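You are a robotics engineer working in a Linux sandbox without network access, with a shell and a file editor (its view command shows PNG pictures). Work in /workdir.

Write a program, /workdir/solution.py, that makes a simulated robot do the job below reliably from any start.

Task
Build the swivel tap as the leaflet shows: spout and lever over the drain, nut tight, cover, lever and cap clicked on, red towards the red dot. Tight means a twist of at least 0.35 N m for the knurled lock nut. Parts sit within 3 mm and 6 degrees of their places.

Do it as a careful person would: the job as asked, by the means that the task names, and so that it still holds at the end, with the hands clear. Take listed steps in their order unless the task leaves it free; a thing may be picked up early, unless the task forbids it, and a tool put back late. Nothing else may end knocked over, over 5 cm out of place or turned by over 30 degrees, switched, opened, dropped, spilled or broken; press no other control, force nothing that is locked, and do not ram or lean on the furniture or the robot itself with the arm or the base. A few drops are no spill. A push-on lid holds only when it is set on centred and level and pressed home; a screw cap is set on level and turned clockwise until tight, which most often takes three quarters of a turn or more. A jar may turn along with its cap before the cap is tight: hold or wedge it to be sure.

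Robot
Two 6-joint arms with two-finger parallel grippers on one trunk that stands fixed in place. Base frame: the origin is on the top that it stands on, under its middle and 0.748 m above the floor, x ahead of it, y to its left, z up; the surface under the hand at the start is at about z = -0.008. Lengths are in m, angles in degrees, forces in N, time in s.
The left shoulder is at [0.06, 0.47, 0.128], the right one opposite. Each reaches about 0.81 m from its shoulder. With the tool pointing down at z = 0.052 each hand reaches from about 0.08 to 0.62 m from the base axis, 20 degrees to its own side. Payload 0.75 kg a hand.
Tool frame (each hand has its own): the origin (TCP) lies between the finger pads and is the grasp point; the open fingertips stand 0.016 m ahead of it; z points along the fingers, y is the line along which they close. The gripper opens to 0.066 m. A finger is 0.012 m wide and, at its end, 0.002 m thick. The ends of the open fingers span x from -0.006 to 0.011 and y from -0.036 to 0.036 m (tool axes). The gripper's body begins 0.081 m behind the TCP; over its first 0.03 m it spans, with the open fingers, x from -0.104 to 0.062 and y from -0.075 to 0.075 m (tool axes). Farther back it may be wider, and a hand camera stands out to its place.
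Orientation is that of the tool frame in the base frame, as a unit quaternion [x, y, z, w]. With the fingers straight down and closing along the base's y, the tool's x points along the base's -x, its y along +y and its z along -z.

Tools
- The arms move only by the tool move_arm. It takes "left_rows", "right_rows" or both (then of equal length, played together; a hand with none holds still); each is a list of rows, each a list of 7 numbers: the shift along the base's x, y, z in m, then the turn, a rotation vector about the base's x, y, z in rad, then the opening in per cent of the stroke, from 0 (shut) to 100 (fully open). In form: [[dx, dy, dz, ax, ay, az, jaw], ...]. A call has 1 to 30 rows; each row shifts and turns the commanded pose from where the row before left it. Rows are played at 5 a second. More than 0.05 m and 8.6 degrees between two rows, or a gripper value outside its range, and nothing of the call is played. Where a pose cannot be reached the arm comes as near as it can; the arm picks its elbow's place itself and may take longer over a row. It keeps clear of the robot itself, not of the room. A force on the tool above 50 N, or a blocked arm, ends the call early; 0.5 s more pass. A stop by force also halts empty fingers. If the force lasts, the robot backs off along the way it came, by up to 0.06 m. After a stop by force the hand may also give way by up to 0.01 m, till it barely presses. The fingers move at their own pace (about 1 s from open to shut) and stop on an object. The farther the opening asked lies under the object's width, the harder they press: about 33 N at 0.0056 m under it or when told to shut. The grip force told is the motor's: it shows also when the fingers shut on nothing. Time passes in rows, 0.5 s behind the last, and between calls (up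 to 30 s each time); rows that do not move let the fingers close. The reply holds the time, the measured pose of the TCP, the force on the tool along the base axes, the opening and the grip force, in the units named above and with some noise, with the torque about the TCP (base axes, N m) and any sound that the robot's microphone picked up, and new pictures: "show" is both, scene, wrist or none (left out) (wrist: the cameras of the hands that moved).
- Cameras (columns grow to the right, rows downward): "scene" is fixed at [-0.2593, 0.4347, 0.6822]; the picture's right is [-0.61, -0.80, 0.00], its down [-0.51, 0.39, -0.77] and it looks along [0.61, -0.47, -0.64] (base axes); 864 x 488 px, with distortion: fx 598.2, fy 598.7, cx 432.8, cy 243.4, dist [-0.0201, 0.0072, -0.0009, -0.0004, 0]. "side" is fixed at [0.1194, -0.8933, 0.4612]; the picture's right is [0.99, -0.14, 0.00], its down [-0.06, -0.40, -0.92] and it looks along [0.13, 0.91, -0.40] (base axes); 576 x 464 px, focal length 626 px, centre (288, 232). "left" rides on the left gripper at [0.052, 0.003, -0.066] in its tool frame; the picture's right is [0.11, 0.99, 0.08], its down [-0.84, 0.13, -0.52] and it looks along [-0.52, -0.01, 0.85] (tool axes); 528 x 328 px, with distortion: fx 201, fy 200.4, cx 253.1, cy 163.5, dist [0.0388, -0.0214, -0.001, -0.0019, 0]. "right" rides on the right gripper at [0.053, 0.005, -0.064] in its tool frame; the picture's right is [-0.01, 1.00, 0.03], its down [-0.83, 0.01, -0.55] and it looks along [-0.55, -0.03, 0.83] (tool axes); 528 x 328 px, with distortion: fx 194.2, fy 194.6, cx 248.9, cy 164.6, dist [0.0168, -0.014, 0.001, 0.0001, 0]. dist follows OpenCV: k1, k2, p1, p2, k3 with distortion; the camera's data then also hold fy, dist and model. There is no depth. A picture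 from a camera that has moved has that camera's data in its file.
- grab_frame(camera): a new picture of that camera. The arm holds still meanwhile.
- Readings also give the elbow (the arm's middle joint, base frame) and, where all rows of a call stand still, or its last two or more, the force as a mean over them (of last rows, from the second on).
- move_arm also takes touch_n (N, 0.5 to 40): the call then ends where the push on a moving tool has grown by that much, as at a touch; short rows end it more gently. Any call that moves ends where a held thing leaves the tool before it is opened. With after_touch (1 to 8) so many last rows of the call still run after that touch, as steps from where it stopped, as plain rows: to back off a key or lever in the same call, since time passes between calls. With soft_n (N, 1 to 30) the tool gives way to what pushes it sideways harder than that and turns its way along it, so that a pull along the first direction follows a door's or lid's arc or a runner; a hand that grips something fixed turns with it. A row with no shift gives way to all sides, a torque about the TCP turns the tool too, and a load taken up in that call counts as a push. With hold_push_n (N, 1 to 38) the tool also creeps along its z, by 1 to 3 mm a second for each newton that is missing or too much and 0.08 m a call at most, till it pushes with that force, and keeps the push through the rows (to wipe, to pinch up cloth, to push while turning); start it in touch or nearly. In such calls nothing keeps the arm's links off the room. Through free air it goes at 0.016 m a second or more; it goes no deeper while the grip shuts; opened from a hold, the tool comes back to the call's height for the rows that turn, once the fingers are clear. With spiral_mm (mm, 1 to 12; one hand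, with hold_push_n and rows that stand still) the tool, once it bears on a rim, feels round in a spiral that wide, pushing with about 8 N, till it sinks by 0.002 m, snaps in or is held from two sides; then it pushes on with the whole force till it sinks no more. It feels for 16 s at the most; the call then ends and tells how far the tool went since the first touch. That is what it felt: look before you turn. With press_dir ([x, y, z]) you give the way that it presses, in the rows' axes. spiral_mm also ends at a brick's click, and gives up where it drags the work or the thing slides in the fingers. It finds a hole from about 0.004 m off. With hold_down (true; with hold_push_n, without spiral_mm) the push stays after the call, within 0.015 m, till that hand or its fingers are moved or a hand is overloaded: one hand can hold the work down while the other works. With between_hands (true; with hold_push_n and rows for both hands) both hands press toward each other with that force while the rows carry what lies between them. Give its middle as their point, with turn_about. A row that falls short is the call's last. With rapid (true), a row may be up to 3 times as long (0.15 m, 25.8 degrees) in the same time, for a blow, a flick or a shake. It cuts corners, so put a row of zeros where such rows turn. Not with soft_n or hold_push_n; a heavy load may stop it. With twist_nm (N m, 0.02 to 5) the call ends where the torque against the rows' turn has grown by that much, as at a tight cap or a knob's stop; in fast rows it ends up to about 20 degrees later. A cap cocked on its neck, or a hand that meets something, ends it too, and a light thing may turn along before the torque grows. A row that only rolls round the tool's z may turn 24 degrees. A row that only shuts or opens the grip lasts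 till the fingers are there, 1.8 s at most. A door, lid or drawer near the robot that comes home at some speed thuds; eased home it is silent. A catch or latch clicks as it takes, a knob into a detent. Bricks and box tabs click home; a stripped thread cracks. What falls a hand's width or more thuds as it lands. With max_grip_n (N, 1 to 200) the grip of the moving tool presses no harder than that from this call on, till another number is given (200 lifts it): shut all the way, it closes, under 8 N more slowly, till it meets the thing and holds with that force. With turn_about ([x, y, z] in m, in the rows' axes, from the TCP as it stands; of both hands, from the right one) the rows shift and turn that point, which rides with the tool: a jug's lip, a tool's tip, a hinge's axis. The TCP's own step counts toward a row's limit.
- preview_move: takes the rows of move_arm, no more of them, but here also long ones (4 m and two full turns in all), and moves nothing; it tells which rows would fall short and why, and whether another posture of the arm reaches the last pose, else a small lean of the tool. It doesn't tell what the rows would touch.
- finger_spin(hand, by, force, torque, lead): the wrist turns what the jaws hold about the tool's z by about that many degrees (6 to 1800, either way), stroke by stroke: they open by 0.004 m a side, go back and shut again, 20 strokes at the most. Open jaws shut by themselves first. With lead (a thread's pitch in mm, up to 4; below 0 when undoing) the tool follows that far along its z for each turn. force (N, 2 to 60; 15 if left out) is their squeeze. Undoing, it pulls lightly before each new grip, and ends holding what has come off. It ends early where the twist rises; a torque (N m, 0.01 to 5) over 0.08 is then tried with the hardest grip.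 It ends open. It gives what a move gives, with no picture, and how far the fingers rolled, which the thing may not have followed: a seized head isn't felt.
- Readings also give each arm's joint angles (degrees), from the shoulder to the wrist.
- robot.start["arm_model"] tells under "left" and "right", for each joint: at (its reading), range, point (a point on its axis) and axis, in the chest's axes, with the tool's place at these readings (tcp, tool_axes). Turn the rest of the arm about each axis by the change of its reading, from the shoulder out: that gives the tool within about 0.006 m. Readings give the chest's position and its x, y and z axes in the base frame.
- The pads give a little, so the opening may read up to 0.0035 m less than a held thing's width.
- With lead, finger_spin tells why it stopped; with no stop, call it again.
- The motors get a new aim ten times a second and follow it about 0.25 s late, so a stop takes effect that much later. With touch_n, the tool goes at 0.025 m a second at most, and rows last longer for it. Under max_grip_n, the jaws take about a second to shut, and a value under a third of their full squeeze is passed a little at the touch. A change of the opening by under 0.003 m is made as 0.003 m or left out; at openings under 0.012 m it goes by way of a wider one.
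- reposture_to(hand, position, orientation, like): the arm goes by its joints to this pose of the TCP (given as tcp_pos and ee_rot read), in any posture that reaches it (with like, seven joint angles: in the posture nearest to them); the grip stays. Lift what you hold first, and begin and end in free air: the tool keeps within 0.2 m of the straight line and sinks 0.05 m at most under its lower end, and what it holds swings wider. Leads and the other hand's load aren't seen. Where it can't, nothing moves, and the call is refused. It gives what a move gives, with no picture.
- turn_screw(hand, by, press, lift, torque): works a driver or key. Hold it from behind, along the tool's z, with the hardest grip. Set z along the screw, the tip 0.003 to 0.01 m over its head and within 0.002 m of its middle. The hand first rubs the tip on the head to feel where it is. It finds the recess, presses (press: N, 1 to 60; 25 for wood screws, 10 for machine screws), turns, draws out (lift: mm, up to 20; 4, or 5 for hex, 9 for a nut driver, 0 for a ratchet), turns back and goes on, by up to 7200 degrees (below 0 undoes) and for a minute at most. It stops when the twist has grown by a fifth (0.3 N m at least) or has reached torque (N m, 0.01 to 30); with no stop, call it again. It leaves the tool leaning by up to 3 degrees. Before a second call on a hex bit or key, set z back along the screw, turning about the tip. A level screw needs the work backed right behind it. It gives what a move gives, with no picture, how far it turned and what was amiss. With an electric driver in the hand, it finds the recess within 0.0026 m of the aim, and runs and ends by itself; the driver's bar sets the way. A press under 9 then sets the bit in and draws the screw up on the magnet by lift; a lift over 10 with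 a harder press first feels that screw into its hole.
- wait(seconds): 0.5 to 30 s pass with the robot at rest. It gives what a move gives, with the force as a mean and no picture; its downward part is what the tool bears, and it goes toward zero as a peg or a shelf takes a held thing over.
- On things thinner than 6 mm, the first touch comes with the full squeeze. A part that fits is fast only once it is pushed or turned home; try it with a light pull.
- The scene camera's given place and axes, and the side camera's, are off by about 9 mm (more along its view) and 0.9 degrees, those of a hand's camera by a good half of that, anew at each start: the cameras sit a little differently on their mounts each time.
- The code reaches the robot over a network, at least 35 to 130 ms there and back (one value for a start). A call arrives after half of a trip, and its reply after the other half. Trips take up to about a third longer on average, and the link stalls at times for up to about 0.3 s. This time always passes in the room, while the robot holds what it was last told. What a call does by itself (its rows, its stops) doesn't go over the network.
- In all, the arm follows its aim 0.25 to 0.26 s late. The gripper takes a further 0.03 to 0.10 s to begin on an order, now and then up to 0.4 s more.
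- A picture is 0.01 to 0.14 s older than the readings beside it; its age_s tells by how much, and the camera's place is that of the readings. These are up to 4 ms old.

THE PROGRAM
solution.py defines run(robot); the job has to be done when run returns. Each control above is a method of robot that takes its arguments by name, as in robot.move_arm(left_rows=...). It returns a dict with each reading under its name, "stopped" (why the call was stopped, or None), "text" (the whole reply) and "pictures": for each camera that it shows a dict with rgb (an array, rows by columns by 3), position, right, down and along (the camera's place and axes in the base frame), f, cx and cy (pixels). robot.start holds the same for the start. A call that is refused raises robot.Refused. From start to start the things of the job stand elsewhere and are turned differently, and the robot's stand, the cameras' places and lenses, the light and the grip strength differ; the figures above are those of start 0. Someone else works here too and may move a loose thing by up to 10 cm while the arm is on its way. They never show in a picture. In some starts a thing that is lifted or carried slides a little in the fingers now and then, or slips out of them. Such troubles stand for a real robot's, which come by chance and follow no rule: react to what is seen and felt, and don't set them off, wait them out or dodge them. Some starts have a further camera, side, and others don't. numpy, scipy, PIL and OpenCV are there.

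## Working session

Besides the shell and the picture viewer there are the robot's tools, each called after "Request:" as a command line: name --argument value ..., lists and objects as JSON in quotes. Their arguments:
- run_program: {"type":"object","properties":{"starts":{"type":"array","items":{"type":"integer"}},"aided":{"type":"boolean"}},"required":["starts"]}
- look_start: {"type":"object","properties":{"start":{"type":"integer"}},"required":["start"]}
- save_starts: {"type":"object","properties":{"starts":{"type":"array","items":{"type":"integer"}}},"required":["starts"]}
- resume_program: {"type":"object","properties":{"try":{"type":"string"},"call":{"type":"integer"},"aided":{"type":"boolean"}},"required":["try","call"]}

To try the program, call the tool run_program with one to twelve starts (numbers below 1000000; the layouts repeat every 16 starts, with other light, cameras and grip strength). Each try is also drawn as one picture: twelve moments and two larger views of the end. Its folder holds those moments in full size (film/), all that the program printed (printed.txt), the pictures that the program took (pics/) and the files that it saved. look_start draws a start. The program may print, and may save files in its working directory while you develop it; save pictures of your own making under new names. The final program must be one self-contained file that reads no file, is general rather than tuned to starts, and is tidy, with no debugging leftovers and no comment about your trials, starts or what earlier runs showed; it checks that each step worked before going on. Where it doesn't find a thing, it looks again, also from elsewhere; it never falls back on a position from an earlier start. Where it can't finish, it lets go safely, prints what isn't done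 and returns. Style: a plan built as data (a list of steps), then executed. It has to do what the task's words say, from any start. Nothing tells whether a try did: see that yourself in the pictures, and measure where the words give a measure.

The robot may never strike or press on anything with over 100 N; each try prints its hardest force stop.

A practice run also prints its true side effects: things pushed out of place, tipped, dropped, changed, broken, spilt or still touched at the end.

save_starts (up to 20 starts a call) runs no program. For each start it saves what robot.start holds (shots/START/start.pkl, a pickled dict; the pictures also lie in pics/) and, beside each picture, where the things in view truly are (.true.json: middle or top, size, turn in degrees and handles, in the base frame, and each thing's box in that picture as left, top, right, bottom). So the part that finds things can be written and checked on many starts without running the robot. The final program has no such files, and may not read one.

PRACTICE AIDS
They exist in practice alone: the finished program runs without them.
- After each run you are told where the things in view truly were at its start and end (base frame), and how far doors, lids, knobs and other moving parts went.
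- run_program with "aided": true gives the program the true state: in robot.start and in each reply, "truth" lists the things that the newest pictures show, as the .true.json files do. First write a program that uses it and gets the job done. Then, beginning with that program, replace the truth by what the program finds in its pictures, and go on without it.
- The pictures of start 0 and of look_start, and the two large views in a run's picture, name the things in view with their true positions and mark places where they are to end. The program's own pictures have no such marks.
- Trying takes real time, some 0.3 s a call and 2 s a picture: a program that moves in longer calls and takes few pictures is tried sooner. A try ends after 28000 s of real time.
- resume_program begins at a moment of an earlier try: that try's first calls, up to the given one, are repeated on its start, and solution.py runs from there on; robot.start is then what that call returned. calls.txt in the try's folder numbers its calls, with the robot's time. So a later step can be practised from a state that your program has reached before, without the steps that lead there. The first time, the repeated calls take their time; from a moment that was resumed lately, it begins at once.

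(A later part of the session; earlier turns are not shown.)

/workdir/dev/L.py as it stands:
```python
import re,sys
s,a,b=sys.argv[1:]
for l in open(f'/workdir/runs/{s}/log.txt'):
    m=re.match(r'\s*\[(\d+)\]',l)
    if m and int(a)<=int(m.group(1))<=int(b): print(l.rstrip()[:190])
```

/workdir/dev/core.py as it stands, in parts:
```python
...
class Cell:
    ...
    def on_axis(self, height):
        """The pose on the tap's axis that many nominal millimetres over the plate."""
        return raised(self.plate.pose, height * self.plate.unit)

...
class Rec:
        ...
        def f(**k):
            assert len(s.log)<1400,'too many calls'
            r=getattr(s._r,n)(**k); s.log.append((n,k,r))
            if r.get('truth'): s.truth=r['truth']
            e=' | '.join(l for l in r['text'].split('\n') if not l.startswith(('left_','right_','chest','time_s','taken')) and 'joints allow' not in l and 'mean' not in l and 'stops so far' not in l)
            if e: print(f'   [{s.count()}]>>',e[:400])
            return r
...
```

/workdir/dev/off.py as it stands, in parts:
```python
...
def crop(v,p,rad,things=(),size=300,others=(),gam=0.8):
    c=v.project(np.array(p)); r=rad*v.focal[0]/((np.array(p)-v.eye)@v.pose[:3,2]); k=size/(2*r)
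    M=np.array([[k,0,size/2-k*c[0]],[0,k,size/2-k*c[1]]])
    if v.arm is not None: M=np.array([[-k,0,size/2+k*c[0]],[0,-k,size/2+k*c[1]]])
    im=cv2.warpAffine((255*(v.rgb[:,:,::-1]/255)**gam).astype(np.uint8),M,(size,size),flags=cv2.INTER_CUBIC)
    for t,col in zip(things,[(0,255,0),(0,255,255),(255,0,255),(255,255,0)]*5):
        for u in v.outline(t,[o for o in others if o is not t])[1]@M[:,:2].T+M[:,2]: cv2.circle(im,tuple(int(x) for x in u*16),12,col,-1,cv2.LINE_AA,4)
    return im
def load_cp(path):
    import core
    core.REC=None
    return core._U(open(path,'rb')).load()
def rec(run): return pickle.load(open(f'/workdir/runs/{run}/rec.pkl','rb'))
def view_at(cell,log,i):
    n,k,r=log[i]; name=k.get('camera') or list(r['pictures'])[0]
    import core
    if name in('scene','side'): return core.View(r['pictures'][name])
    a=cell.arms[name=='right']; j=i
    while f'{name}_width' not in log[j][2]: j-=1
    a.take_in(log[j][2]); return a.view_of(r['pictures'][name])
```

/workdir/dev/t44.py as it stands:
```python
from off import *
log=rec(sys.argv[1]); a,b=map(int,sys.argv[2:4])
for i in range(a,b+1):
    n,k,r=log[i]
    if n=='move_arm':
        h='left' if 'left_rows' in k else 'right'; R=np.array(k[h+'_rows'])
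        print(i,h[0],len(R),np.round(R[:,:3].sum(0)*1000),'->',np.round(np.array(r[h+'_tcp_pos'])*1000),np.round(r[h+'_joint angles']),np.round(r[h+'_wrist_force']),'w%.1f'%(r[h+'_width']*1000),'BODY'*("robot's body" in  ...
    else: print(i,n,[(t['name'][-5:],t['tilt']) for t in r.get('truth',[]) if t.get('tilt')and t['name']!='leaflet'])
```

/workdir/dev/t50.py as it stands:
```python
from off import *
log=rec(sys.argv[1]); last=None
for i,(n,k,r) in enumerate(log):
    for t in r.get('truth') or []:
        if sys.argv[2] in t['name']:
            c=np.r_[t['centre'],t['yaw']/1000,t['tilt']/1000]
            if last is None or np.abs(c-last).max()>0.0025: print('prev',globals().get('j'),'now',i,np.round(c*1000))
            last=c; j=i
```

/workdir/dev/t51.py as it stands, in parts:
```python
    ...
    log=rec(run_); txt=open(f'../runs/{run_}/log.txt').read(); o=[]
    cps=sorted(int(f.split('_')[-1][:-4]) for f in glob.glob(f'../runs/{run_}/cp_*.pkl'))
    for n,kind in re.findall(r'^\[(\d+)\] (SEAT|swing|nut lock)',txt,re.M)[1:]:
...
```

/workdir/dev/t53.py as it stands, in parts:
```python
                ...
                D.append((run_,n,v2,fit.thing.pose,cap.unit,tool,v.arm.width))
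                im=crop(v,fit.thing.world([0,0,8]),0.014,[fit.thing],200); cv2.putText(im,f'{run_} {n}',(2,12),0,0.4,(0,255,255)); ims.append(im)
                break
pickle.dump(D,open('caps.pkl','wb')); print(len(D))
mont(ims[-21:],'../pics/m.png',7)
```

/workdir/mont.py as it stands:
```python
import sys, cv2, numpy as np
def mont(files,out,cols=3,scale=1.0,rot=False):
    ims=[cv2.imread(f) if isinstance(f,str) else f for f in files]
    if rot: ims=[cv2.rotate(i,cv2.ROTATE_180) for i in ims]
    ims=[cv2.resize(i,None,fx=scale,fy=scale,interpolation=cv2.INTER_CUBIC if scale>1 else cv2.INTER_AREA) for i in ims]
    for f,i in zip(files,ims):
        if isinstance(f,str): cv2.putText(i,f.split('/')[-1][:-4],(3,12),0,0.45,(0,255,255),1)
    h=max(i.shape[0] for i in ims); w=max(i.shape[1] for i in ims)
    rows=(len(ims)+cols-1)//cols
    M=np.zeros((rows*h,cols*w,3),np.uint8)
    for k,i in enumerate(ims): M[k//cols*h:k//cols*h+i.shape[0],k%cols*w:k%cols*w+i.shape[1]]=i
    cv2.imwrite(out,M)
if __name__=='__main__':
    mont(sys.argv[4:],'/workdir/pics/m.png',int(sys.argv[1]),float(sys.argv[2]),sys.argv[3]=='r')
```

Request:
run_program --starts '[304,305,307,308,309,310,311,312]' --aided true

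```text
start 304: the program ran to its end; ended at 1202 s after 628 calls; force stops 0; side effects: none; picture: runs/048_start304/film.png
truly, at the start (base frame, m): slide ring middle [0.326, 0.245, -0.004], turned 76.0 degrees; chrome spout middle [0.47, 0.144, 0.013], turned -174.0 degrees; slide ring middle [0.191, 0.221, -0.004], turned 60.0 degrees; tap cartridge middle [0.197, -0.017, 0.024], turned 19.0 degrees; knurled lock nut middle [0.23, -0.279, 0.0], turned -34.0 degrees; dome cover middle [0.325, -0.37, 0.005], turned 65.0 degrees; tap lever middle [0.403, -0.095, 0.007], turned -150.0 degrees; index cap middle [0.371, -0.249, -0.003], turned -52.0 degrees; leaflet middle [0.64, 0.093, 0.131], turned -81.0 degrees
truly, at the end (base frame, m): slide ring middle [0.385, 0.062, 0.096], turned 87.0 degrees; chrome spout middle [0.328, 0.051, 0.07], turned -80.0 degrees; slide ring middle [0.385, 0.061, 0.044], turned -111.0 degrees; tap cartridge middle [0.383, 0.061, 0.113], turned -79.0 degrees; knurled lock nut middle [0.385, 0.061, 0.113], turned 64.0 degrees; dome cover middle [0.385, 0.061, 0.114], turned -167.0 degrees; tap lever middle [0.351, 0.055, 0.145], turned -79.0 degrees; index cap middle [0.384, 0.061, 0.161], turned -92.0 degrees; plumbing toolbox lid middle [0.58, 0.573, 0.155], turned to -0.0 degrees (shut 0.0, open 105.0)
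truly, parts that move: plumbing toolbox lid turns from 0 (shut) to 105 (open) degrees: -0 at the start, -0 to -0 on the way, -0 at the end
calls 627 t 1053
   TRUE ring z36.9, spout z43.4 a-0 t1, cartridge z75.0 a1, ring z85.2 t1, cover z93.5, nut z97.3, lever z120.5 a1, cap z144.6 a-12

start 305: the program ran to its end; ended at 1284 s after 648 calls; force stops 0; side effects: none; picture: runs/048_start305/film.png
truly, at the start (base frame, m): slide ring middle [0.296, 0.434, -0.002], turned 24.0 degrees; chrome spout middle [0.385, -0.091, 0.014], turned 172.0 degrees; slide ring middle [0.068, 0.179, -0.002], turned 104.0 degrees; tap cartridge middle [0.312, 0.25, 0.025], turned -107.0 degrees; knurled lock nut middle [0.23, -0.33, 0.001], turned 119.0 degrees; dome cover middle [0.113, -0.305, 0.006], turned -176.0 degrees; tap lever middle [0.439, 0.23, 0.008], turned -57.0 degrees; index cap middle [0.205, -0.036, -0.002], turned 56.0 degrees; leaflet middle [0.651, 0.002, 0.124], turned -96.0 degrees
truly, at the end (base frame, m): slide ring middle [0.37, 0.08, 0.095], turned -143.0 degrees; chrome spout middle [0.314, 0.087, 0.069], turned -98.0 degrees; slide ring middle [0.37, 0.08, 0.044], turned -70.0 degrees; tap cartridge middle [0.368, 0.08, 0.111], turned -99.0 degrees; knurled lock nut middle [0.37, 0.08, 0.112], turned -54.0 degrees; dome cover middle [0.37, 0.08, 0.112], turned 49.0 degrees; tap lever middle [0.337, 0.084, 0.142], turned -98.0 degrees; index cap middle [0.37, 0.079, 0.157], turned -97.0 degrees; duct tape middle [0.566, -0.433, 0.019], turned -115.0 degrees
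truly, parts that move: plumbing toolbox lid turns from 0 (shut) to 105 (open) degrees: -0 at the start, -0 to -0 on the way, -0 at the end
TROUBLE 304 stopped in row 6 (right hand): the held thing left the tool; the comma
calls 647 t 1036
   TRUE ring z36.0, spout z42.7 a0 t1, cartridge z74.3 a-1, ring z83.9 t1, cover z92.5, nut z97.3, lever z120.3 a0, cap z143.3 a1

start 307: the program ran to its end; ended at 1631 s after 775 calls; force stops 0; side effects: none; picture: runs/048_start307/film.png
truly, at the start (base frame, m): slide ring middle [0.087, 0.131, -0.003], turned -87.0 degrees; chrome spout middle [0.255, 0.269, 0.015], turned 82.0 degrees; slide ring middle [0.122, 0.328, -0.003], turned 150.0 degrees; tap cartridge middle [0.085, 0.048, 0.025], turned 111.0 degrees; knurled lock nut middle [0.096, -0.2, 0.001], turned 50.0 degrees; dome cover middle [0.297, -0.337, 0.006], turned -138.0 degrees; tap lever middle [0.233, -0.233, 0.008], turned 33.0 degrees; index cap middle [0.166, -0.314, -0.002], turned 146.0 degrees; leaflet middle [0.549, -0.109, 0.131], turned -81.0 degrees; plumbing toolbox lid middle [0.616, 0.42, 0.171], turned to -0.0 degrees (shut 0.0, open 105.0)
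truly, at the end (base frame, m): slide ring middle [0.317, -0.016, 0.046], turned -32.0 degrees; chrome spout middle [0.259, -0.012, 0.072], turned -94.0 degrees; slide ring middle [0.317, -0.016, 0.099], turned -64.0 degrees; tap cartridge middle [0.315, -0.016, 0.115], turned -93.0 degrees; knurled lock nut middle [0.317, -0.017, 0.116], turned 55.0 degrees; dome cover middle [0.317, -0.017, 0.116], turned -157.0 degrees; tap lever middle [0.283, -0.014, 0.148], turned -94.0 degrees; index cap middle [0.317, -0.017, 0.163], turned -96.0 degrees; plumbing toolbox lid middle [0.616, 0.42, 0.171], turned to -0.0 degrees (shut 0.0, open 105.0); leaflet middle [0.549, -0.109, 0.131], turned -81.0 degrees; plumbing toolbox middle [0.617, 0.42, 0.059], turned -89.0 degrees
truly, parts that move: plumbing toolbox lid turns from 0 (shut) to 105 (open) degrees: -0 at the start, -0 to -0 on the way, -0 at the end
TROUBLE 205 the spout does not sit well between the fingers
TROUBLE 379 the cartridge is not between the fingers
calls 774 t 1447
   TRUE ring z37.5, spout z44.0 a0 t1, cartridge z75.2 a1, ring z85.3, cover z93.6, nut z98.2, lever z121.2 a0, cap z144.1 a-2

start 308: the program ran to its end; ended at 1289 s after 627 calls; force stops 0; side effects: none; picture: runs/048_start308/film.png
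truly, at the start (base frame, m): slide ring middle [0.157, -0.034, 0.001], turned 33.0 degrees; chrome spout middle [0.234, 0.309, 0.016], turned 168.0 degrees; slide ring middle [0.319, 0.325, 0.001], turned 128.0 degrees; tap cartridge middle [0.478, 0.081, 0.025], turned 133.0 degrees; knurled lock nut middle [0.375, -0.282, 0.004], turned -115.0 degrees; dome cover middle [0.322, -0.098, 0.008], turned -18.0 degrees; tap lever middle [0.402, 0.156, 0.01], turned -36.0 degrees; index cap middle [0.139, -0.089, 0.001], turned -19.0 degrees; leaflet middle [0.658, -0.009, 0.138], turned -92.0 degrees
truly, at the end (base frame, m): slide ring middle [0.403, 0.044, 0.088], turned -123.0 degrees; chrome spout middle [0.354, 0.048, 0.065], turned -95.0 degrees; slide ring middle [0.404, 0.043, 0.043], turned -118.0 degrees; knurled lock nut middle [0.403, 0.044, 0.103], turned -179.0 degrees; dome cover middle [0.403, 0.044, 0.103], turned 6.0 degrees; tap lever middle [0.374, 0.046, 0.13], turned -95.0 degrees; index cap middle [0.403, 0.044, 0.143], turned -89.0 degrees
truly, parts that move: plumbing toolbox lid turns from 0 (shut) to 105 (open) degrees: -0 at the start, -0 to -0 on the way, -0 at the end
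TROUBLE 449 stopped in row 5 (left hand): the held thing left the tool; the comman
TROUBLE 481 stopped in row 5 (left hand): the held thing left the tool; the comman
calls 626 t 1106
   TRUE ring z36.4, spout z42.8 a0 t1, ring z84.5, cover z93.1, nut z97.4, lever z119.8 a0, cap z143.4 a6

start 309: the program ran to its end; ended at 1816 s after 919 calls; force stops 1, the hardest at 50 N; side effects: none; picture: runs/048_start309/film.png
truly, at the start (base frame, m): slide ring middle [0.152, 0.122, -0.005], turned 60.0 degrees; chrome spout middle [0.262, 0.389, 0.011], turned -34.0 degrees; slide ring middle [0.383, 0.17, -0.005], turned 20.0 degrees; tap cartridge middle [0.379, -0.092, 0.02], turned 33.0 degrees; knurled lock nut middle [0.261, -0.361, -0.001], turned 80.0 degrees; dome cover middle [0.225, -0.127, 0.003], turned -137.0 degrees; tap lever middle [0.35, -0.177, 0.005], turned 75.0 degrees; index cap middle [0.517, -0.189, -0.004], turned -154.0 degrees; leaflet middle [0.64, 0.067, 0.12], turned -89.0 degrees
truly, at the end (base frame, m): slide ring middle [0.367, 0.018, 0.083], turned 65.0 degrees; chrome spout middle [0.316, 0.017, 0.06], turned -88.0 degrees; slide ring middle [0.366, 0.019, 0.038], turned 80.0 degrees; tap cartridge middle [0.365, 0.019, 0.098], turned -89.0 degrees; knurled lock nut middle [0.367, 0.019, 0.098], turned 72.0 degrees; dome cover middle [0.367, 0.019, 0.099], turned 136.0 degrees; tap lever middle [0.337, 0.019, 0.127], turned -90.0 degrees; index cap middle [0.517, -0.189, -0.004], turned -154.0 degrees; plumbing toolbox lid middle [0.622, 0.501, 0.148], turned to -0.0 degrees (shut 0.0, open 105.0)
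truly, parts that move: plumbing toolbox lid turns from 0 (shut) to 105 (open) degrees: -0 at the start, -0 to -0 on the way, -0 at the end
TROUBLE 234 the right arm cannot reach [0.368 0.021 0.151]
TROUBLE 523 the right arm cannot reach [0.361 0.015 0.146]
TROUBLE 564 stopped in row 5 (right hand): the held thing left the tool; the comma
TROUBLE 670 the lever does not click home
TROUBLE 715 the lever does not click home
TROUBLE 764 the lever does not click home
TROUBLE 813 the lever does not click home
TROUBLE 862 the lever does not click home
TROUBLE 909 the lever does not click home
GAVE UP click the lever home
calls 918 t 1727
   TRUE ring z35.9, spout z42.3 a-0 t1, cartridge z74.1 a-1, ring z84.7, cover z92.1, nut z96.4, lever z120.8 a-2

start 310: the program ran to its end; ended at 1226 s after 622 calls; force stops 0; side effects: none; picture: runs/048_start310/film.png
truly, at the start (base frame, m): slide ring middle [0.241, 0.352, -0.004], turned 91.0 degrees; chrome spout middle [0.396, 0.451, 0.012], turned 89.0 degrees; slide ring middle [0.43, 0.321, -0.004], turned -74.0 degrees; tap cartridge middle [0.162, -0.094, 0.023], turned 114.0 degrees; knurled lock nut middle [0.229, -0.284, 0.0], turned 61.0 degrees; dome cover middle [0.439, -0.255, 0.005], turned -103.0 degrees; tap lever middle [0.32, 0.238, 0.006], turned -31.0 degrees; index cap middle [0.333, 0.006, -0.003], turned -8.0 degrees; plumbing toolbox lid middle [0.608, 0.622, 0.173], turned to -0.0 degrees (shut 0.0, open 105.0); leaflet middle [0.627, 0.145, 0.13], turned -85.0 degrees
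truly, at the end (base frame, m): slide ring middle [0.373, 0.125, 0.09], turned -129.0 degrees; chrome spout middle [0.32, 0.119, 0.066], turned -84.0 degrees; slide ring middle [0.374, 0.125, 0.042], turned -84.0 degrees; tap cartridge middle [0.373, 0.125, 0.106], turned -84.0 degrees; knurled lock nut middle [0.374, 0.125, 0.107], turned 81.0 degrees; dome cover middle [0.374, 0.125, 0.107], turned -111.0 degrees; tap lever middle [0.343, 0.121, 0.136], turned -84.0 degrees; index cap middle [0.374, 0.125, 0.15], turned -84.0 degrees; leaflet middle [0.627, 0.145, 0.13], turned -85.0 degrees
truly, parts that move: plumbing toolbox lid turns from 0 (shut) to 105 (open) degrees: -0 at the start, -0 to -0 on the way, -0 at the end
TROUBLE 68 the slide ring is not where it was seen
calls 621 t 1036
   TRUE ring z36.9, spout z42.8 a0 t1, cartridge z74.4 a0, ring z84.3, cover z93.2, nut z97.2, lever z119.9 a0, cap z143.6 a0

start 311: the program ran to its end; ended at 1307 s after 659 calls; force stops 0; side effects: none; picture: runs/048_start311/film.png
truly, at the start (base frame, m): slide ring middle [0.397, 0.024, -0.004], turned -178.0 degrees; chrome spout middle [0.278, 0.315, 0.012], turned -13.0 degrees; slide ring middle [0.039, 0.285, -0.004], turned -24.0 degrees; tap cartridge middle [0.293, -0.056, 0.021], turned -111.0 degrees; knurled lock nut middle [0.273, -0.177, -0.001], turned -94.0 degrees; dome cover middle [0.352, -0.368, 0.004], turned 136.0 degrees; tap lever middle [0.363, -0.131, 0.006], turned -110.0 degrees; index cap middle [0.098, -0.213, -0.003], turned -48.0 degrees; leaflet middle [0.588, -0.016, 0.119], turned -98.0 degrees; plumbing toolbox lid middle [0.578, 0.479, 0.154], turned to -0.0 degrees (shut 0.0, open 105.0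)
truly, at the end (base frame, m): 
truly, parts that move: plumbing toolbox lid turns from 0 (shut) to 105 (open) degrees: -0 at the start, -0 to -0 on the way, -0 at the end
TROUBLE 238 the right arm cannot reach [0.298 0.043 0.153]
calls 658 t 1169
   TRUE ring z37.0, spout z43.2 a1 t1, cartridge z75.0 a1, ring z85.2, cover z93.4, nut z97.5, lever z121.1 a1, cap z143.7 a1

start 312: the program ran to its end; ended at 1205 s after 592 calls; force stops 0; side effects: none; picture: runs/048_start312/film.png
truly, at the start (base frame, m): slide ring middle [0.168, 0.203, 0.001], turned 48.0 degrees; chrome spout middle [0.35, 0.187, 0.018], turned 42.0 degrees; slide ring middle [0.236, 0.333, 0.001], turned 125.0 degrees; tap cartridge middle [0.099, -0.147, 0.028], turned -100.0 degrees; knurled lock nut middle [0.375, -0.078, 0.004], turned 160.0 degrees; dome cover middle [0.149, -0.326, 0.009], turned -149.0 degrees; tap lever middle [0.193, -0.163, 0.011], turned -175.0 degrees; index cap middle [0.266, -0.069, 0.002], turned 180.0 degrees; leaflet middle [0.572, -0.008, 0.127], turned -92.0 degrees; plumbing toolbox lid middle [0.55, 0.468, 0.162], turned to -0.0 degrees (shut 0.0, open 105.0); plumbing toolbox middle [0.551, 0.468, 0.058], turned -105.0 degrees
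truly, at the end (base frame, m): slide ring middle [0.281, 0.036, 0.048], turned -73.0 degrees; chrome spout middle [0.225, 0.037, 0.073], turned -92.0 degrees; slide ring middle [0.281, 0.036, 0.098], turned -134.0 degrees; tap cartridge middle [0.279, 0.036, 0.115], turned -92.0 degrees; dome cover middle [0.281, 0.036, 0.116], turned 71.0 degrees; tap lever middle [0.248, 0.035, 0.146], turned -90.0 degrees; index cap middle [0.281, 0.035, 0.161], turned -92.0 degrees; plumbing toolbox lid middle [0.55, 0.468, 0.162], turned to -0.0 degrees (shut 0.0, open 105.0); plumbing toolbox middle [0.551, 0.468, 0.058], turned -105.0 degrees; duct tape middle [0.596, -0.429, 0.019], turned -102.0 degrees; leaflet middle [0.572, -0.008, 0.127], turned -92.0 degrees
truly, parts that move: plumbing toolbox lid turns from 0 (shut) to 105 (open) degrees: -0 at the start, -0 to -0 on the way, -0 at the end
TROUBLE 118 the spout is not where it was seen
TROUBLE 147 stopped in row 4 (left hand): the held thing left the tool; the comman
calls 591 t 1094
   TRUE ring z35.7, spout z42.3 a-0 t1, cartridge z72.9 a-0, ring z83.4, cover z92.0, lever z119.7 a2, cap z142.6 a-0
```

```bash
cd /workdir/dev; for r in 304 308; do grep -A40 "== cap" ../runs/048_start$r/log.txt | grep -v " tap \| press \|DONE\|checkpoint\|swing\|posts" | cut -c1-150 | sed 's/TRUE.*lever/TRUE/'; python3 t50.py 048_start$r cap; done
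```

```text
[515] == cap right 6.34 True -30
[520] measure cap [-0.8 5.6 -2.8 | 0.0 -0.0 -0.7] 0.78/83 lean 0.0 true-est [ 4. -8.  5.] yaw 0 tilt 0
[522] measure cap [0.1 2.8 -1.5 | 0.0 0.0 0.2] 0.68/82 lean 0.0 true-est [ 3. -8.  4.] yaw 0 tilt 0
[533] closed [0.7 -0.2 0.8 | 0.2 -0.3 -0.2] r w19.4 g33 F[ 0. -1.  4.]
[535]   own cap [0.7 -4.6 3.6 | 0.0 0.0 -0.0] 0.78/51 lean 0.6 true-est [ 3. -2. -1.] yaw -0 tilt 1
[535] load cap [0.6 -4.9 3.7 | 0.0 0.0 0.1] 0.88/52 lean 0.6 true-est [ 3. -1. -1.] yaw -0 tilt 1 r w19.4 g33 F[-0. -2. -1.]
[541]   own cap [-0.4 -1.3 0.9 | -0.0 -0.0 0.0] 0.82/51 lean 0.2 true-est [ 7. -0. -2.] yaw -0 tilt 0
[541] load cap [0.1 2.3 -1.6 | -0.0 -0.0 0.8] 0.65/120 lean 0.3 true-est [ 7. -4.  1.] yaw -1 tilt 0 r w19.4 g33 F[-3. -4. -1.]
[545] over [0.3 -0.0 1.5 | -0.2 -0.2 -0.1] r w19.4 g33 F[4. 6. 1.]
[546] touch [-1.4 -0.5 -4.0 | -0.3 0.3 0.1] r w19.4 g33 F[ 7. 12.  3.]
[547] slid [-1.2 0.1 -4.5 | -0.1 0.2 0.1] r w19.4 g32 F[ 6. 12.  2.]
[548] level [-1.6 -0.0 -5.3 | -0.2 0.2 0.1] r w19.4 g33 F[ 7. 12.  2.]
[549] in [-1.7 -0.0 -5.5 | -0.1 0.4 0.2] r w19.4 g33 F[6. 8. 1.]
[550] down 1.5 0 [-1.2 0.2 0.9 | 0.1 -0.0 0.2] r w19.4 g33 F[3. 4. 3.] [0. 0. 0.]
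[551] down 1.34 0 [-0.9 0.4 0.9 | 0.2 -0.1 -0.0] r w19.4 g33 F[5. 8. 6.] [0.0002 0.     0.    ]
[552] down 4.34 1 [-0.9 0.4 0.9 | 0.4 -0.3 0.2] r w19.4 g33 F[4. 7. 7.] [0.0002 0.     0.    ]
[553] down 7.34 2 [-1.5 0.2 0.9 | 0.4 0.0 0.2] r w19.4 g33 F[ 6. 11.  9.] [0.0001 0.     0.    ]
[554] down 10.3 3 [-1.6 0.1 0.9 | 0.1 0.1 0.3] r w19.4 g33 F[ 8. 13.  9.] [0.0005 0.     0.    ]
[555] down 13.3 4 [-1.6 0.1 0.8 | 0.1 0.1 0.3] r w19.4 g33 F[ 9. 16. 14.] [0.0008 0.     0.    ]
[556] down 16.3 5 [-1.7 -0.2 0.6 | -0.0 0.1 0.3] r w19.4 g33 F[ 6. 10. 12.] [0.0012 0.     0.    ]
[557] down 19.3 6 [-1.9 -1.3 -0.4 | -0.2 0.3 0.2] r w19.4 g33 F[ 8. 11. 15.] [0.0016 0.     0.    ]
[558] down 22.3 7 [-1.9 -1.3 -0.4 | -0.2 0.3 0.2] r w19.4 g33 F[ 9. 16. 21.] [0.0021 0.0002 0.    ]
[559] down 25.3 8 [-1.9 -1.4 -0.4 | -0.2 0.3 0.2] r w19.4 g33 F[ 9. 17. 23.] [0.0025 0.0004 0.    ]
[560] down 28.3 9 [-2.0 -1.4 -0.5 | -0.4 0.4 0.5] r w19.4 g33 F[ 8. 12. 21.] [0.0029 0.0006 0.    ]
[561] down 31.3 10 [-2.2 -1.5 -0.4 | -0.4 0.5 0.6] r w19.4 g33 F[ 6.  9. 22.] [0.0033 0.0008 0.    ]
[562] down 34.3 11 [-2.1 -1.6 -0.4 | -0.5 0.6 0.6] r w19.4 g33 F[ 6.  9. 24.] [0.0038 0.0011 0.    ]
[563] down 37 12 [-2.2 -1.7 -0.5 | -0.6 0.5 0.5] r w19.4 g33 F[ 3.  7. 24.] [0.0042 0.0014 0.    ]
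[566]   own cap [-0.1 -2.1 3.9 | -0.0 0.0 -0.0] 0.74/47 lean 0.8 true-est [ 7. -0. -2.] yaw -5 tilt 1
[566] load cap [1.1 1.7 1.5 | -0.0 -0.0 -2.5] 0.70/119 lean 0.8 true-est [ 6. -4.  0.] yaw -2 tilt 1 r w19.4 g33 F[3. 5. 2.]
[566] home? [-1.0 -0.1 1.2 | -0.7 0.3 -1.9] False
[570] SEAT cap [-0.8 0.3 0.8 | -0.0 -0.0 -3.7] 0.71/165 lean 0.0 true-est [ 7. -3.  1.] yaw -1 tilt 0
   TRUE z120.5 a1, cap z144.6 a-4
prev None now 0 [ 371. -249.   -3.  -52.    0.]
prev 533 now 534 [ 369. -251.   17.  -52.    1.]
prev 535 now 536 [399.  30. 170. -77.   2.]
prev 536 now 537 [384.  65. 177. -80.   0.]
prev 541 now 542 [388.  63. 166. -82.   0.]
prev 542 now 543 [387.  60. 170. -81.   0.]
prev 545 now 546 [385.  60. 165. -81.   1.]
prev 576 now 577 [384.  61. 162. -84.   9.]
prev 583 now 584 [385.  61. 161. -87.   0.]
prev 589 now 590 [384.  61. 162. -90.   6.]
prev 590 now 591 [384.  61. 162. -90.  11.]
prev 594 now 595 [384.  60. 162. -90.  15.]
prev 595 now 596 [385.  62. 161. -92.   0.]
prev 608 now 609 [384.  61. 162. -92.   6.]
prev 614 now 615 [384.  62. 161. -92.   0.]
[562] == cap left 1.75 True -10
[567] measure cap [2.9 -0.3 -1.8 | 0.0 0.0 -1.2] 0.66/82 lean 0.0 true-est [-1.  3.  3.] yaw -0 tilt 0
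[569] measure cap [0.1 -0.3 0.2 | -0.0 0.0 -0.1] 0.72/82 lean 0.0 true-est [-0.  3.  1.] yaw -0 tilt 0
[572] closed [-0.6 -0.9 0.5 | -0.5 -0.2 -0.1] l w16.7 g31 F[-1. -5.  0.]
[574]   own cap [3.4 -1.2 -3.2 | -0.0 0.0 0.0] 0.81/47 lean 0.7 true-est [-5.  4.  4.] yaw 0 tilt 1
[574] load cap [3.5 -1.3 -3.3 | -0.0 0.0 -0.1] 0.81/47 lean 0.7 true-est [-5.  4.  4.] yaw 0 tilt 1 l w16.7 g31 F[ 0. -8. -0.]
[579]   own cap [-0.2 2.2 2.4 | -0.0 0.0 0.0] 0.76/46 lean 0.4 true-est [1. 7. 3.] yaw 0 tilt 1
[579] load cap [-0.4 2.3 2.4 | -0.0 0.0 0.2] 0.55/109 lean 0.4 true-est [1. 7. 3.] yaw -0 tilt 1 l w16.7 g31 F[ 1.  0. -2.]
[584] over [-0.4 0.4 2.8 | 0.0 0.0 0.1] l w16.7 g31 F[-6.  7. -3.]
[585] touch [0.5 -1.1 2.4 | -0.4 -0.4 -0.1] l w16.7 g31 F[ 4. -3.  3.]
[586] slid [0.8 -1.3 -0.2 | -0.4 -0.2 0.1] l w16.7 g31 F[ 3. -4.  2.]
[587] level [-1.0 0.4 -2.4 | 0.1 0.1 -0.1] l w16.7 g31 F[-6.  7. -3.]
[588] in [-0.3 0.0 -5.8 | 0.1 0.1 0.1] l w16.7 g31 F[ 5. -7.  3.]
[589] down 1.5 0 [0.3 -0.9 0.9 | -0.4 -0.2 -0.1] l w16.7 g31 F[ 6. -6.  9.] [0. 0. 0.]
[590] down 4.5 1 [-1.0 -2.9 0.0 | -0.9 -0.4 -0.2] l w16.7 g31 F[-1. -0.  3.] [0. 0. 0.]
[591] down 7.5 2 [-1.2 -2.7 -2.5 | -0.7 -0.2 -0.2] l w16.7 g31 F[  9. -11.  10.] [0.     0.0013 0.    ]
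[594]   own cap [0.3 -0.6 -0.7 | 0.0 -0.0 0.0] 1.00/35 lean 1.1 true-est [1. 7. 4.] yaw -0 tilt 1
[594] load cap [0.2 -0.4 -0.4 | 0.0 0.0 0.3] 0.65/75 lean 1.1 true-est [1. 7. 4.] yaw -1 tilt 1 l w16.7 g31 F[ 4. -4.  4.]
[594] home? [-0.5 -4.3 -2.8 | -1.0 -0.4 0.0] False
[598] SEAT cap [0.8 -1.3 -0.1 | 0.0 -0.0 0.9] 0.76/165 lean 0.0 true-est [0. 4. 1.] yaw 0 tilt 0
   TRUE z119.8 a0, cap z144.5 a1
   [613]>> heard: snap
   TRUE z119.8 a0, cap z143.4 a6
prev None now 0 [139. -89.   1. -19.   0.]
prev 572 now 573 [138. -90.  20. -19.   1.]
prev 574 now 575 [366.  17. 159. -82.   3.]
prev 575 now 576 [406.  52. 163. -95.   1.]
prev 579 now 580 [403.  47. 157. -96.   0.]
prev 585 now 586 [405.  46. 154. -96.   0.]
prev 587 now 588 [404.  47. 148. -95.   0.]
prev 590 now 591 [403.  44. 144. -96.   1.]
prev 602 now 603 [403.  44. 145. -90.   0.]
```

```bash
cd /workdir/dev; python3 L.py 048_start304 570 627 | grep -v " tap " | cut -c1-130 | sed 's/TRUE.*lever/TRUE/'; python3 L.py 048_start308 598 620 | cut -c1-130| sed 's/TRUE.*lever/TRUE/'; cat > t55.py <<'EOF'
from off import *
from core import *
ims=[]
for a in sys.argv[1:]:
    run_,ns=a.split(':'); log=rec(run_)
    cps=sorted(int(f.split('_')[-1][:-4]) for f in glob.glob(f'../runs/{run_}/cp_*.pkl'))
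    for n in map(int,ns.split(',')):
        cell=load_cp(f'../runs/{run_}/cp_{min([c for c in cps if c>=n]+[cps[-1]])}.pkl')[0]
        v=view_at(cell,log,n); im=crop(v,cell.on_axis(float(os.environ.get('H',143)))[:3,3],float(os.environ.get('R',0.03)),[],300); cv2.putText(im,f'{run_} {n}',(2,12),0,0.4,(0,255,255)); ims.append(im)
mont(ims,'../pics/m.png',4)
EOF
python3 t55.py 048_start304:540,541,565,566,569,570 048_start308:578,579,593,594,597,598
```

```text
[570] swing spout [-0.1 -0.3 -2.1 | -0.0 -0.0 -1.4] 0.82/57 lean 0.0  0.365
[570] SEAT cap [-0.8 0.3 0.8 | -0.0 -0.0 -3.7] 0.71/165 lean 0.0 true-est [ 7. -3.  1.] yaw -1 tilt 0
[577] press 8 [-1.5 -2.5 3.2 | -0.4 0.4 0.0] r w0.0 g23 F[-3. -6.  4.]
[578] press 14.4 [-1.3 -2.8 2.4 | -0.8 0.4 -0.1] r w0.0 g23 F[-1. -1. 11.]
[579] press 20.8 [-1.7 -2.9 2.4 | -0.6 0.5 -0.1] r w0.0 g24 F[ 8. 13. 23.]
[580] press 27.2 [-1.7 -3.1 2.3 | -0.9 0.5 -0.1] r w0.0 g23 F[ 8. 14. 26.]
[581] press 33.6 [-2.0 -3.3 2.6 | -0.7 0.6 -0.1] r w0.0 g24 F[13. 20. 34.]
[582] press 40 [-1.9 -3.5 2.5 | -0.7 0.5 -0.1] r w0.0 g24 F[10. 17. 39.]
[590] press 8 [-1.6 -1.9 3.5 | -0.5 0.6 -0.0] r w0.0 g23 F[-4. -7.  4.]
[591] press 14.4 [-2.2 -3.0 2.5 | -0.8 0.7 -0.1] r w0.0 g23 F[ 3.  4. 12.]
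[592] press 20.8 [-2.3 -3.0 2.5 | -0.8 0.7 -0.1] r w0.0 g23 F[ 8. 13. 22.]
[593] press 27.2 [-2.4 -3.1 2.4 | -0.8 0.7 -0.1] r w0.0 g23 F[ 1. -0. 24.]
[594] press 33.6 [-2.6 -3.7 2.5 | -0.9 0.8 0.1] r w0.0 g24 F[ 7. 10. 28.]
[595] press 40 [-4.0 -7.0 1.4 | -1.8 1.2 -0.1] r w0.0 g24 F[ 4.  6. 31.]
[609] press 8 [-0.6 -0.9 3.5 | -0.0 0.2 -0.0] r w0.0 g24 F[ 1. -0.  6.]
[610] press 14.4 [-0.6 -1.5 2.7 | -0.3 0.2 -0.0] r w0.0 g23 F[ 6. 12. 16.]
[611] press 20.8 [-0.8 -1.6 2.6 | -0.3 0.3 -0.0] r w0.0 g24 F[ 3.  4. 18.]
[612] press 27.2 [-1.0 -1.7 2.6 | -0.4 0.4 -0.1] r w0.0 g23 F[ 6.  8. 23.]
[613] press 33.6 [-1.1 -1.8 2.5 | -0.4 0.4 -0.1] r w0.0 g24 F[11. 16. 30.]
[614] press 40 [-1.1 -1.9 2.5 | -0.4 0.4 -0.1] r w0.0 g23 F[10. 15. 36.]
[618] swing spout [-0.2 -0.5 -2.8 | -0.0 -0.0 0.3] 0.75/61 lean 0.0  -1.08
[618] SEAT cap [-1.1 0.9 1.1 | -0.0 -0.0 -1.9] 0.70/131 lean 0.0 true-est [ 6. -5.  0.] yaw -10 tilt 0
[623] swing spout [0.5 0.1 -0.7 | -0.0 0.0 0.0] 0.63/52 lean 0.0  -0.749
[598] tap right plate [-0.6 0.1 -0.4 | 0.0 0.0 -0.0] 1.00/3 lean 0.0
[598] swing spout [-0.3 -0.3 -3.7 | -0.0 -0.0 -1.2] 0.93/80 lean 0.0  0.892
[598] SEAT cap [0.8 -1.3 -0.1 | 0.0 -0.0 0.9] 0.76/165 lean 0.0 true-est [0. 4. 1.] yaw 0 tilt 0
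[611] press 8 [-0.2 -0.1 0.6 | -0.0 -0.0 0.0] l w0.0 g24 F[-3.  3.  4.]
[612] press 14.4 [-0.3 -0.0 0.4 | -0.1 0.0 0.0] l w0.0 g24 F[-6.  6.  8.]
   [613]>> heard: snap
[613] press 20.8 [0.0 -0.7 -0.5 | 0.1 -0.1 0.0] l w0.0 g24 F[ 5. -7. 20.]
[614] press 27.2 [-0.1 -0.7 -0.6 | -0.1 0.0 0.0] l w0.0 g24 F[-5.  4. 20.]
[615] press 33.6 [-0.1 -0.6 -0.6 | -0.1 0.0 0.0] l w0.0 g24 F[-2.  2. 27.]
[616] press 40 [-0.2 -0.6 -0.6 | -0.0 -0.0 0.0] l w0.0 g24 F[-7.  8. 26.]
```

View /workdir/pics/m.png

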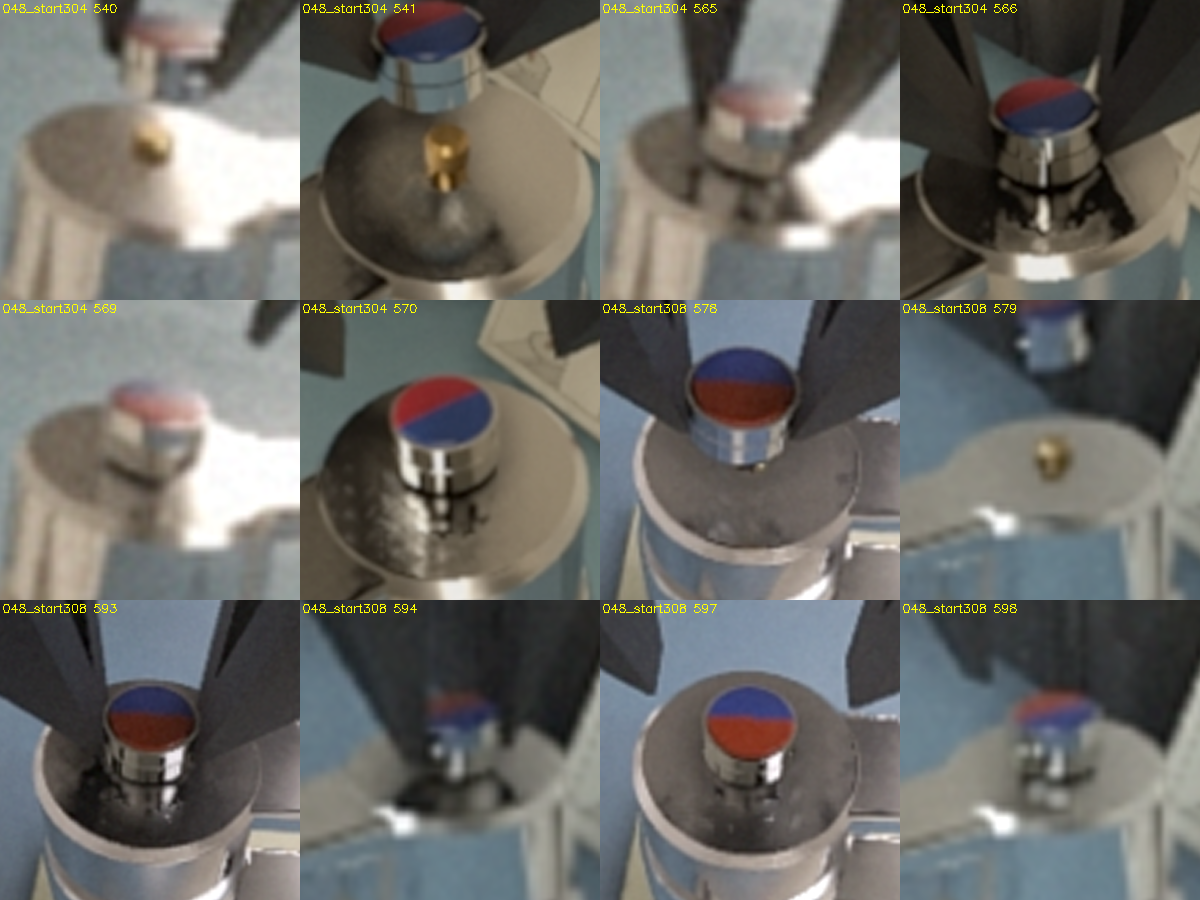

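```bash
cd /workdir/dev; python3 t44.py 048_start304 571 578 | cut -c1-130; python3 t44.py 048_start308 599 611 | cut -c1-130;  python3 L.py 048_start309 590 672 | grep -v " tap \|own\|swing" | cut -c1-130 | sed 's/TRUE.*cartr/TRUE/'; python3 t50.py 048_start309 lever | tail -12
```

```text
571 grab_frame [(' ring', 1), ('spout', 1)]
572 r 2 [0. 0. 0.] -> [383.  62. 196.] [ 58.  36.   0.  46.   2.  68. -17.] [ 1.  0. -0.] w0.0 
573 r 6 [-2.  3. -9.] -> [378.  67. 187.] [ 61.  41.   0.  38.  -4.  75. -14.] [2. 4. 2.] w0.0 
574 r 3 [ 2. -1. -2.] -> [379.  67. 186.] [ 61.  41.   0.  39.  -4.  74. -14.] [5. 9. 4.] w0.0 
575 r 3 [ 1. -1. -1.] -> [381.  65. 185.] [ 60.  41.   0.  39.  -5.  75. -14.] [1. 2. 0.] w0.0 
576 r 4 [-1. -1. -8.] -> [380.  65. 184.] [ 60.  41.   0.  41.  -5.  73. -14.] [5. 9. 8.] w0.0 
577 r 3 [ -1.  -2. -12.] -> [380.  63. 183.] [ 60.  41.   0.  40.  -5.  75. -14.] [-3. -6.  4.] w0.0 
578 r 3 [ -2.  -3. -15.] -> [380.  63. 182.] [ 60.  41.   0.  39.  -5.  75. -13.] [-1. -1. 11.] w0.0 
599 grab_frame [('spout', 1)]
600 l 2 [0. 0. 0.] -> [404.  42. 176.] [ 49.  36.   0.  46.   7.  90. -46.] [-0.  0.  0.] w0.0 
601 l 6 [-1. -0. -5.] -> [404.  42. 172.] [ 52.  44.   0.  32.  -2. 102. -43.] [ 1. -1.  1.] w0.0 
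602 l 3 [-0. -0. -1.] -> [404.  41. 166.] [ 52.  44.   0.  33.  -1. 101. -44.] [  9. -12.   4.] w0.0 
603 l 3 [-1.  1.  2.] -> [402.  43. 166.] [ 52.  44.   0.  33.  -1. 102. -44.] [ 6. -8.  2.] w0.0 
604 l 3 [ 0. -0.  2.] -> [403.  42. 166.] [ 52.  44.   0.  34.  -1. 101. -44.] [ 10. -12.   4.] w0.0 
605 l 3 [-0.  1.  3.] -> [403.  43. 177.] [ 52.  44.   0.  32.  -1. 103. -43.] [ 4. -6.  2.] w0.0 
606 l 3 [ 1. -1. -5.] -> [402.  42. 172.] [ 52.  44.   0.  32.  -1. 102. -43.] [-4.  6. -2.] w0.0 
607 l 3 [ 1.  0. -1.] -> [403.  41. 170.] [ 52.  44.   0.  33.  -1. 102. -43.] [ 6. -9.  3.] w0.0 
608 l 3 [-0.  1. -0.] -> [403.  43. 169.] [ 52.  44.   0.  33.  -2. 102. -43.] [-0.  1. -1.] w0.0 
609 l 3 [-0. -1.  0.] -> [403.  42. 170.] [ 52.  44.   0.  33.  -1. 102. -43.] [-2.  4. -3.] w0.0 
610 l 4 [-0.  1. -6.] -> [403.  42. 166.] [ 52.  44.   0.  34.  -1. 101. -43.] [ 5. -6.  4.] w0.0 
611 l 3 [  0.  -0. -11.] -> [403.  42. 166.] [ 52.  44.   0.  35.  -1. 100. -43.] [-3.  3.  4.] w0.0 
[594] closed [-0.0 0.5 -0.0 | 0.1 0.1 0.0] r w46.4 g33 F[ 0.  1. -1.]
[596] load lever [-1.3 -1.2 1.3 | 0.1 -0.0 0.4] 0.66/86 lean 0.7 true-est [-1. -1. -1.] yaw -1 tilt 1 r w46.4 g33 F[ 1.  0. -4.]
[597] posts 16 0.297
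[601]   firm lever [0.8 -0.1 -0.4 | 0.1 -0.2 -0.0] 0.50/171 lean 0.6 true-est [-2. -3. -9.] yaw -0 tilt 5
[601] load lever [0.8 -0.1 -0.4 | 0.1 -0.2 -0.0] 0.50/171 lean 0.6 true-est [-2. -3. -9.] yaw -0 tilt 5 r w46.4 g33 F[-3. -4. -4.]
[606] over [-0.3 -0.2 2.1 | 0.0 0.0 0.0] r w46.4 g32 F[-1. -2. -4.]
[607] touch [-0.1 0.3 -1.8 | 0.1 0.1 -0.1] r w46.4 g33 F[4. 8. 2.]
[608] slid [-0.2 0.3 -1.9 | 0.1 0.1 0.1] r w46.4 g32 F[ 3.  6. -0.]
[609] level [-0.0 0.3 -2.1 | 0.2 0.1 -0.2] r w46.4 g33 F[ 2.  4. -1.]
[610] in [-0.0 0.1 -4.5 | 0.0 0.1 0.1] r w46.4 g32 F[2. 6. 1.]
[622]   firm lever [-0.6 0.2 1.9 | 0.0 0.0 0.1] 0.41/155 lean 0.6 true-est [-0. -3.  3.] yaw -0 tilt 0
[622] load lever [-0.6 0.2 1.9 | 0.0 0.0 0.1] 0.41/155 lean 0.6 true-est [-0. -3.  3.] yaw -0 tilt 0 r w46.1 g32 F[-2. -2. -2.]
[622] home? [-1.1 -0.2 -1.0 | -0.4 0.4 -0.1] False
[626] SEAT lever [-0.6 -0.3 4.2 | -0.0 -0.0 0.7] 0.58/279 lean 0.0 true-est [-1. -2. -3.] yaw -0 tilt 0
[635] press 8 [-0.9 -1.8 4.2 | -0.3 0.1 -0.1] r w20.8 g0 F[ 4.  6. 10.]
[636] press 14.4 [-0.3 -2.8 2.7 | -0.7 0.1 -0.1] r w21.1 g1 F[ 4.  3. 13.]
[637] press 20.8 [-0.4 -3.1 2.6 | -0.7 0.1 -0.1] r w20.5 g0 F[ 3.  4. 18.]
[638] press 27.2 [-0.1 -3.2 2.4 | -0.6 0.0 -0.1] r w20.2 g0 F[ 6.  9. 27.]
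[639] press 33.6 [-1.1 -4.9 2.3 | -1.0 0.3 -0.0] r w19.5 g0 F[-5. -6. 23.]
[640] press 40 [-1.4 -5.1 2.1 | -0.9 0.3 -0.2] r w19.8 g0 F[ 9. 13. 41.]
[646] press 8 [-1.6 -0.8 4.2 | -0.4 0.3 0.3] r w20.5 g0 F[-5. -8.  2.]
[647] press 14.4 [-1.4 -1.4 3.7 | -0.4 0.3 0.2] r w20.5 g0 F[-4. -7. 10.]
[648] press 20.8 [-1.4 -1.7 3.6 | -0.4 0.2 0.2] r w20.2 g0 F[ 2.  3. 18.]
[649] press 27.2 [-1.5 -1.8 3.6 | -0.4 0.2 0.2] r w20.2 g0 F[ 5.  8. 26.]
[650] press 33.6 [-2.2 -3.1 3.2 | -0.7 0.3 -0.1] r w19.8 g0 F[ 6.  8. 28.]
[651] press 40 [-2.4 -3.1 3.1 | -0.6 0.3 0.2] r w19.8 g0 F[ 8. 12. 41.]
[661] press 8 [-1.4 -1.2 4.0 | -0.3 0.1 0.1] r w20.5 g0 F[-6. -9.  4.]
[662] press 14.4 [-0.6 -1.8 3.1 | -0.5 0.2 -0.0] r w20.8 g0 F[ 2.  4. 14.]
[663] press 20.8 [-0.7 -2.2 3.0 | -0.5 0.2 -0.0] r w20.2 g0 F[ 1.  3. 19.]
[664] press 27.2 [-0.7 -2.2 3.0 | -0.6 0.3 -0.0] r w20.2 g0 F[ 5. 11. 32.]
[665] press 33.6 [-0.9 -2.4 2.9 | -0.6 0.3 -0.0] r w19.8 g0 F[ 7. 12. 37.]
[666] press 40 [-1.5 -2.4 2.2 | -0.6 0.4 -0.0] r w19.5 g0 F[ 4.  8. 38.]
[670] SEAT lever [0.1 0.0 4.1 | 0.0 -0.0 -1.7] 0.65/258 lean 0.0 true-est [-1. -2. -3.] yaw -1 tilt 0
prev 850 now 851 [337.  18. 127. -90.   4.]
prev 851 now 852 [337.  19. 127. -90.   0.]
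prev 852 now 853 [337.  18. 127. -90.   3.]
prev 858 now 859 [337.  18. 127. -89.   4.]
prev 859 now 860 [337.  19. 127. -89.   0.]
prev 874 now 875 [336.  18. 126. -89.   7.]
prev 880 now 881 [337.  19. 127. -91.   0.]
prev 885 now 886 [337.  18. 127. -90.   3.]
prev 887 now 888 [336.  18. 126. -89.   8.]
prev 894 now 895 [337.  19. 127. -90.   0.]
prev 899 now 900 [337.  18. 127. -89.   4.]
prev 906 now 907 [337.  19. 127. -90.   0.]
```

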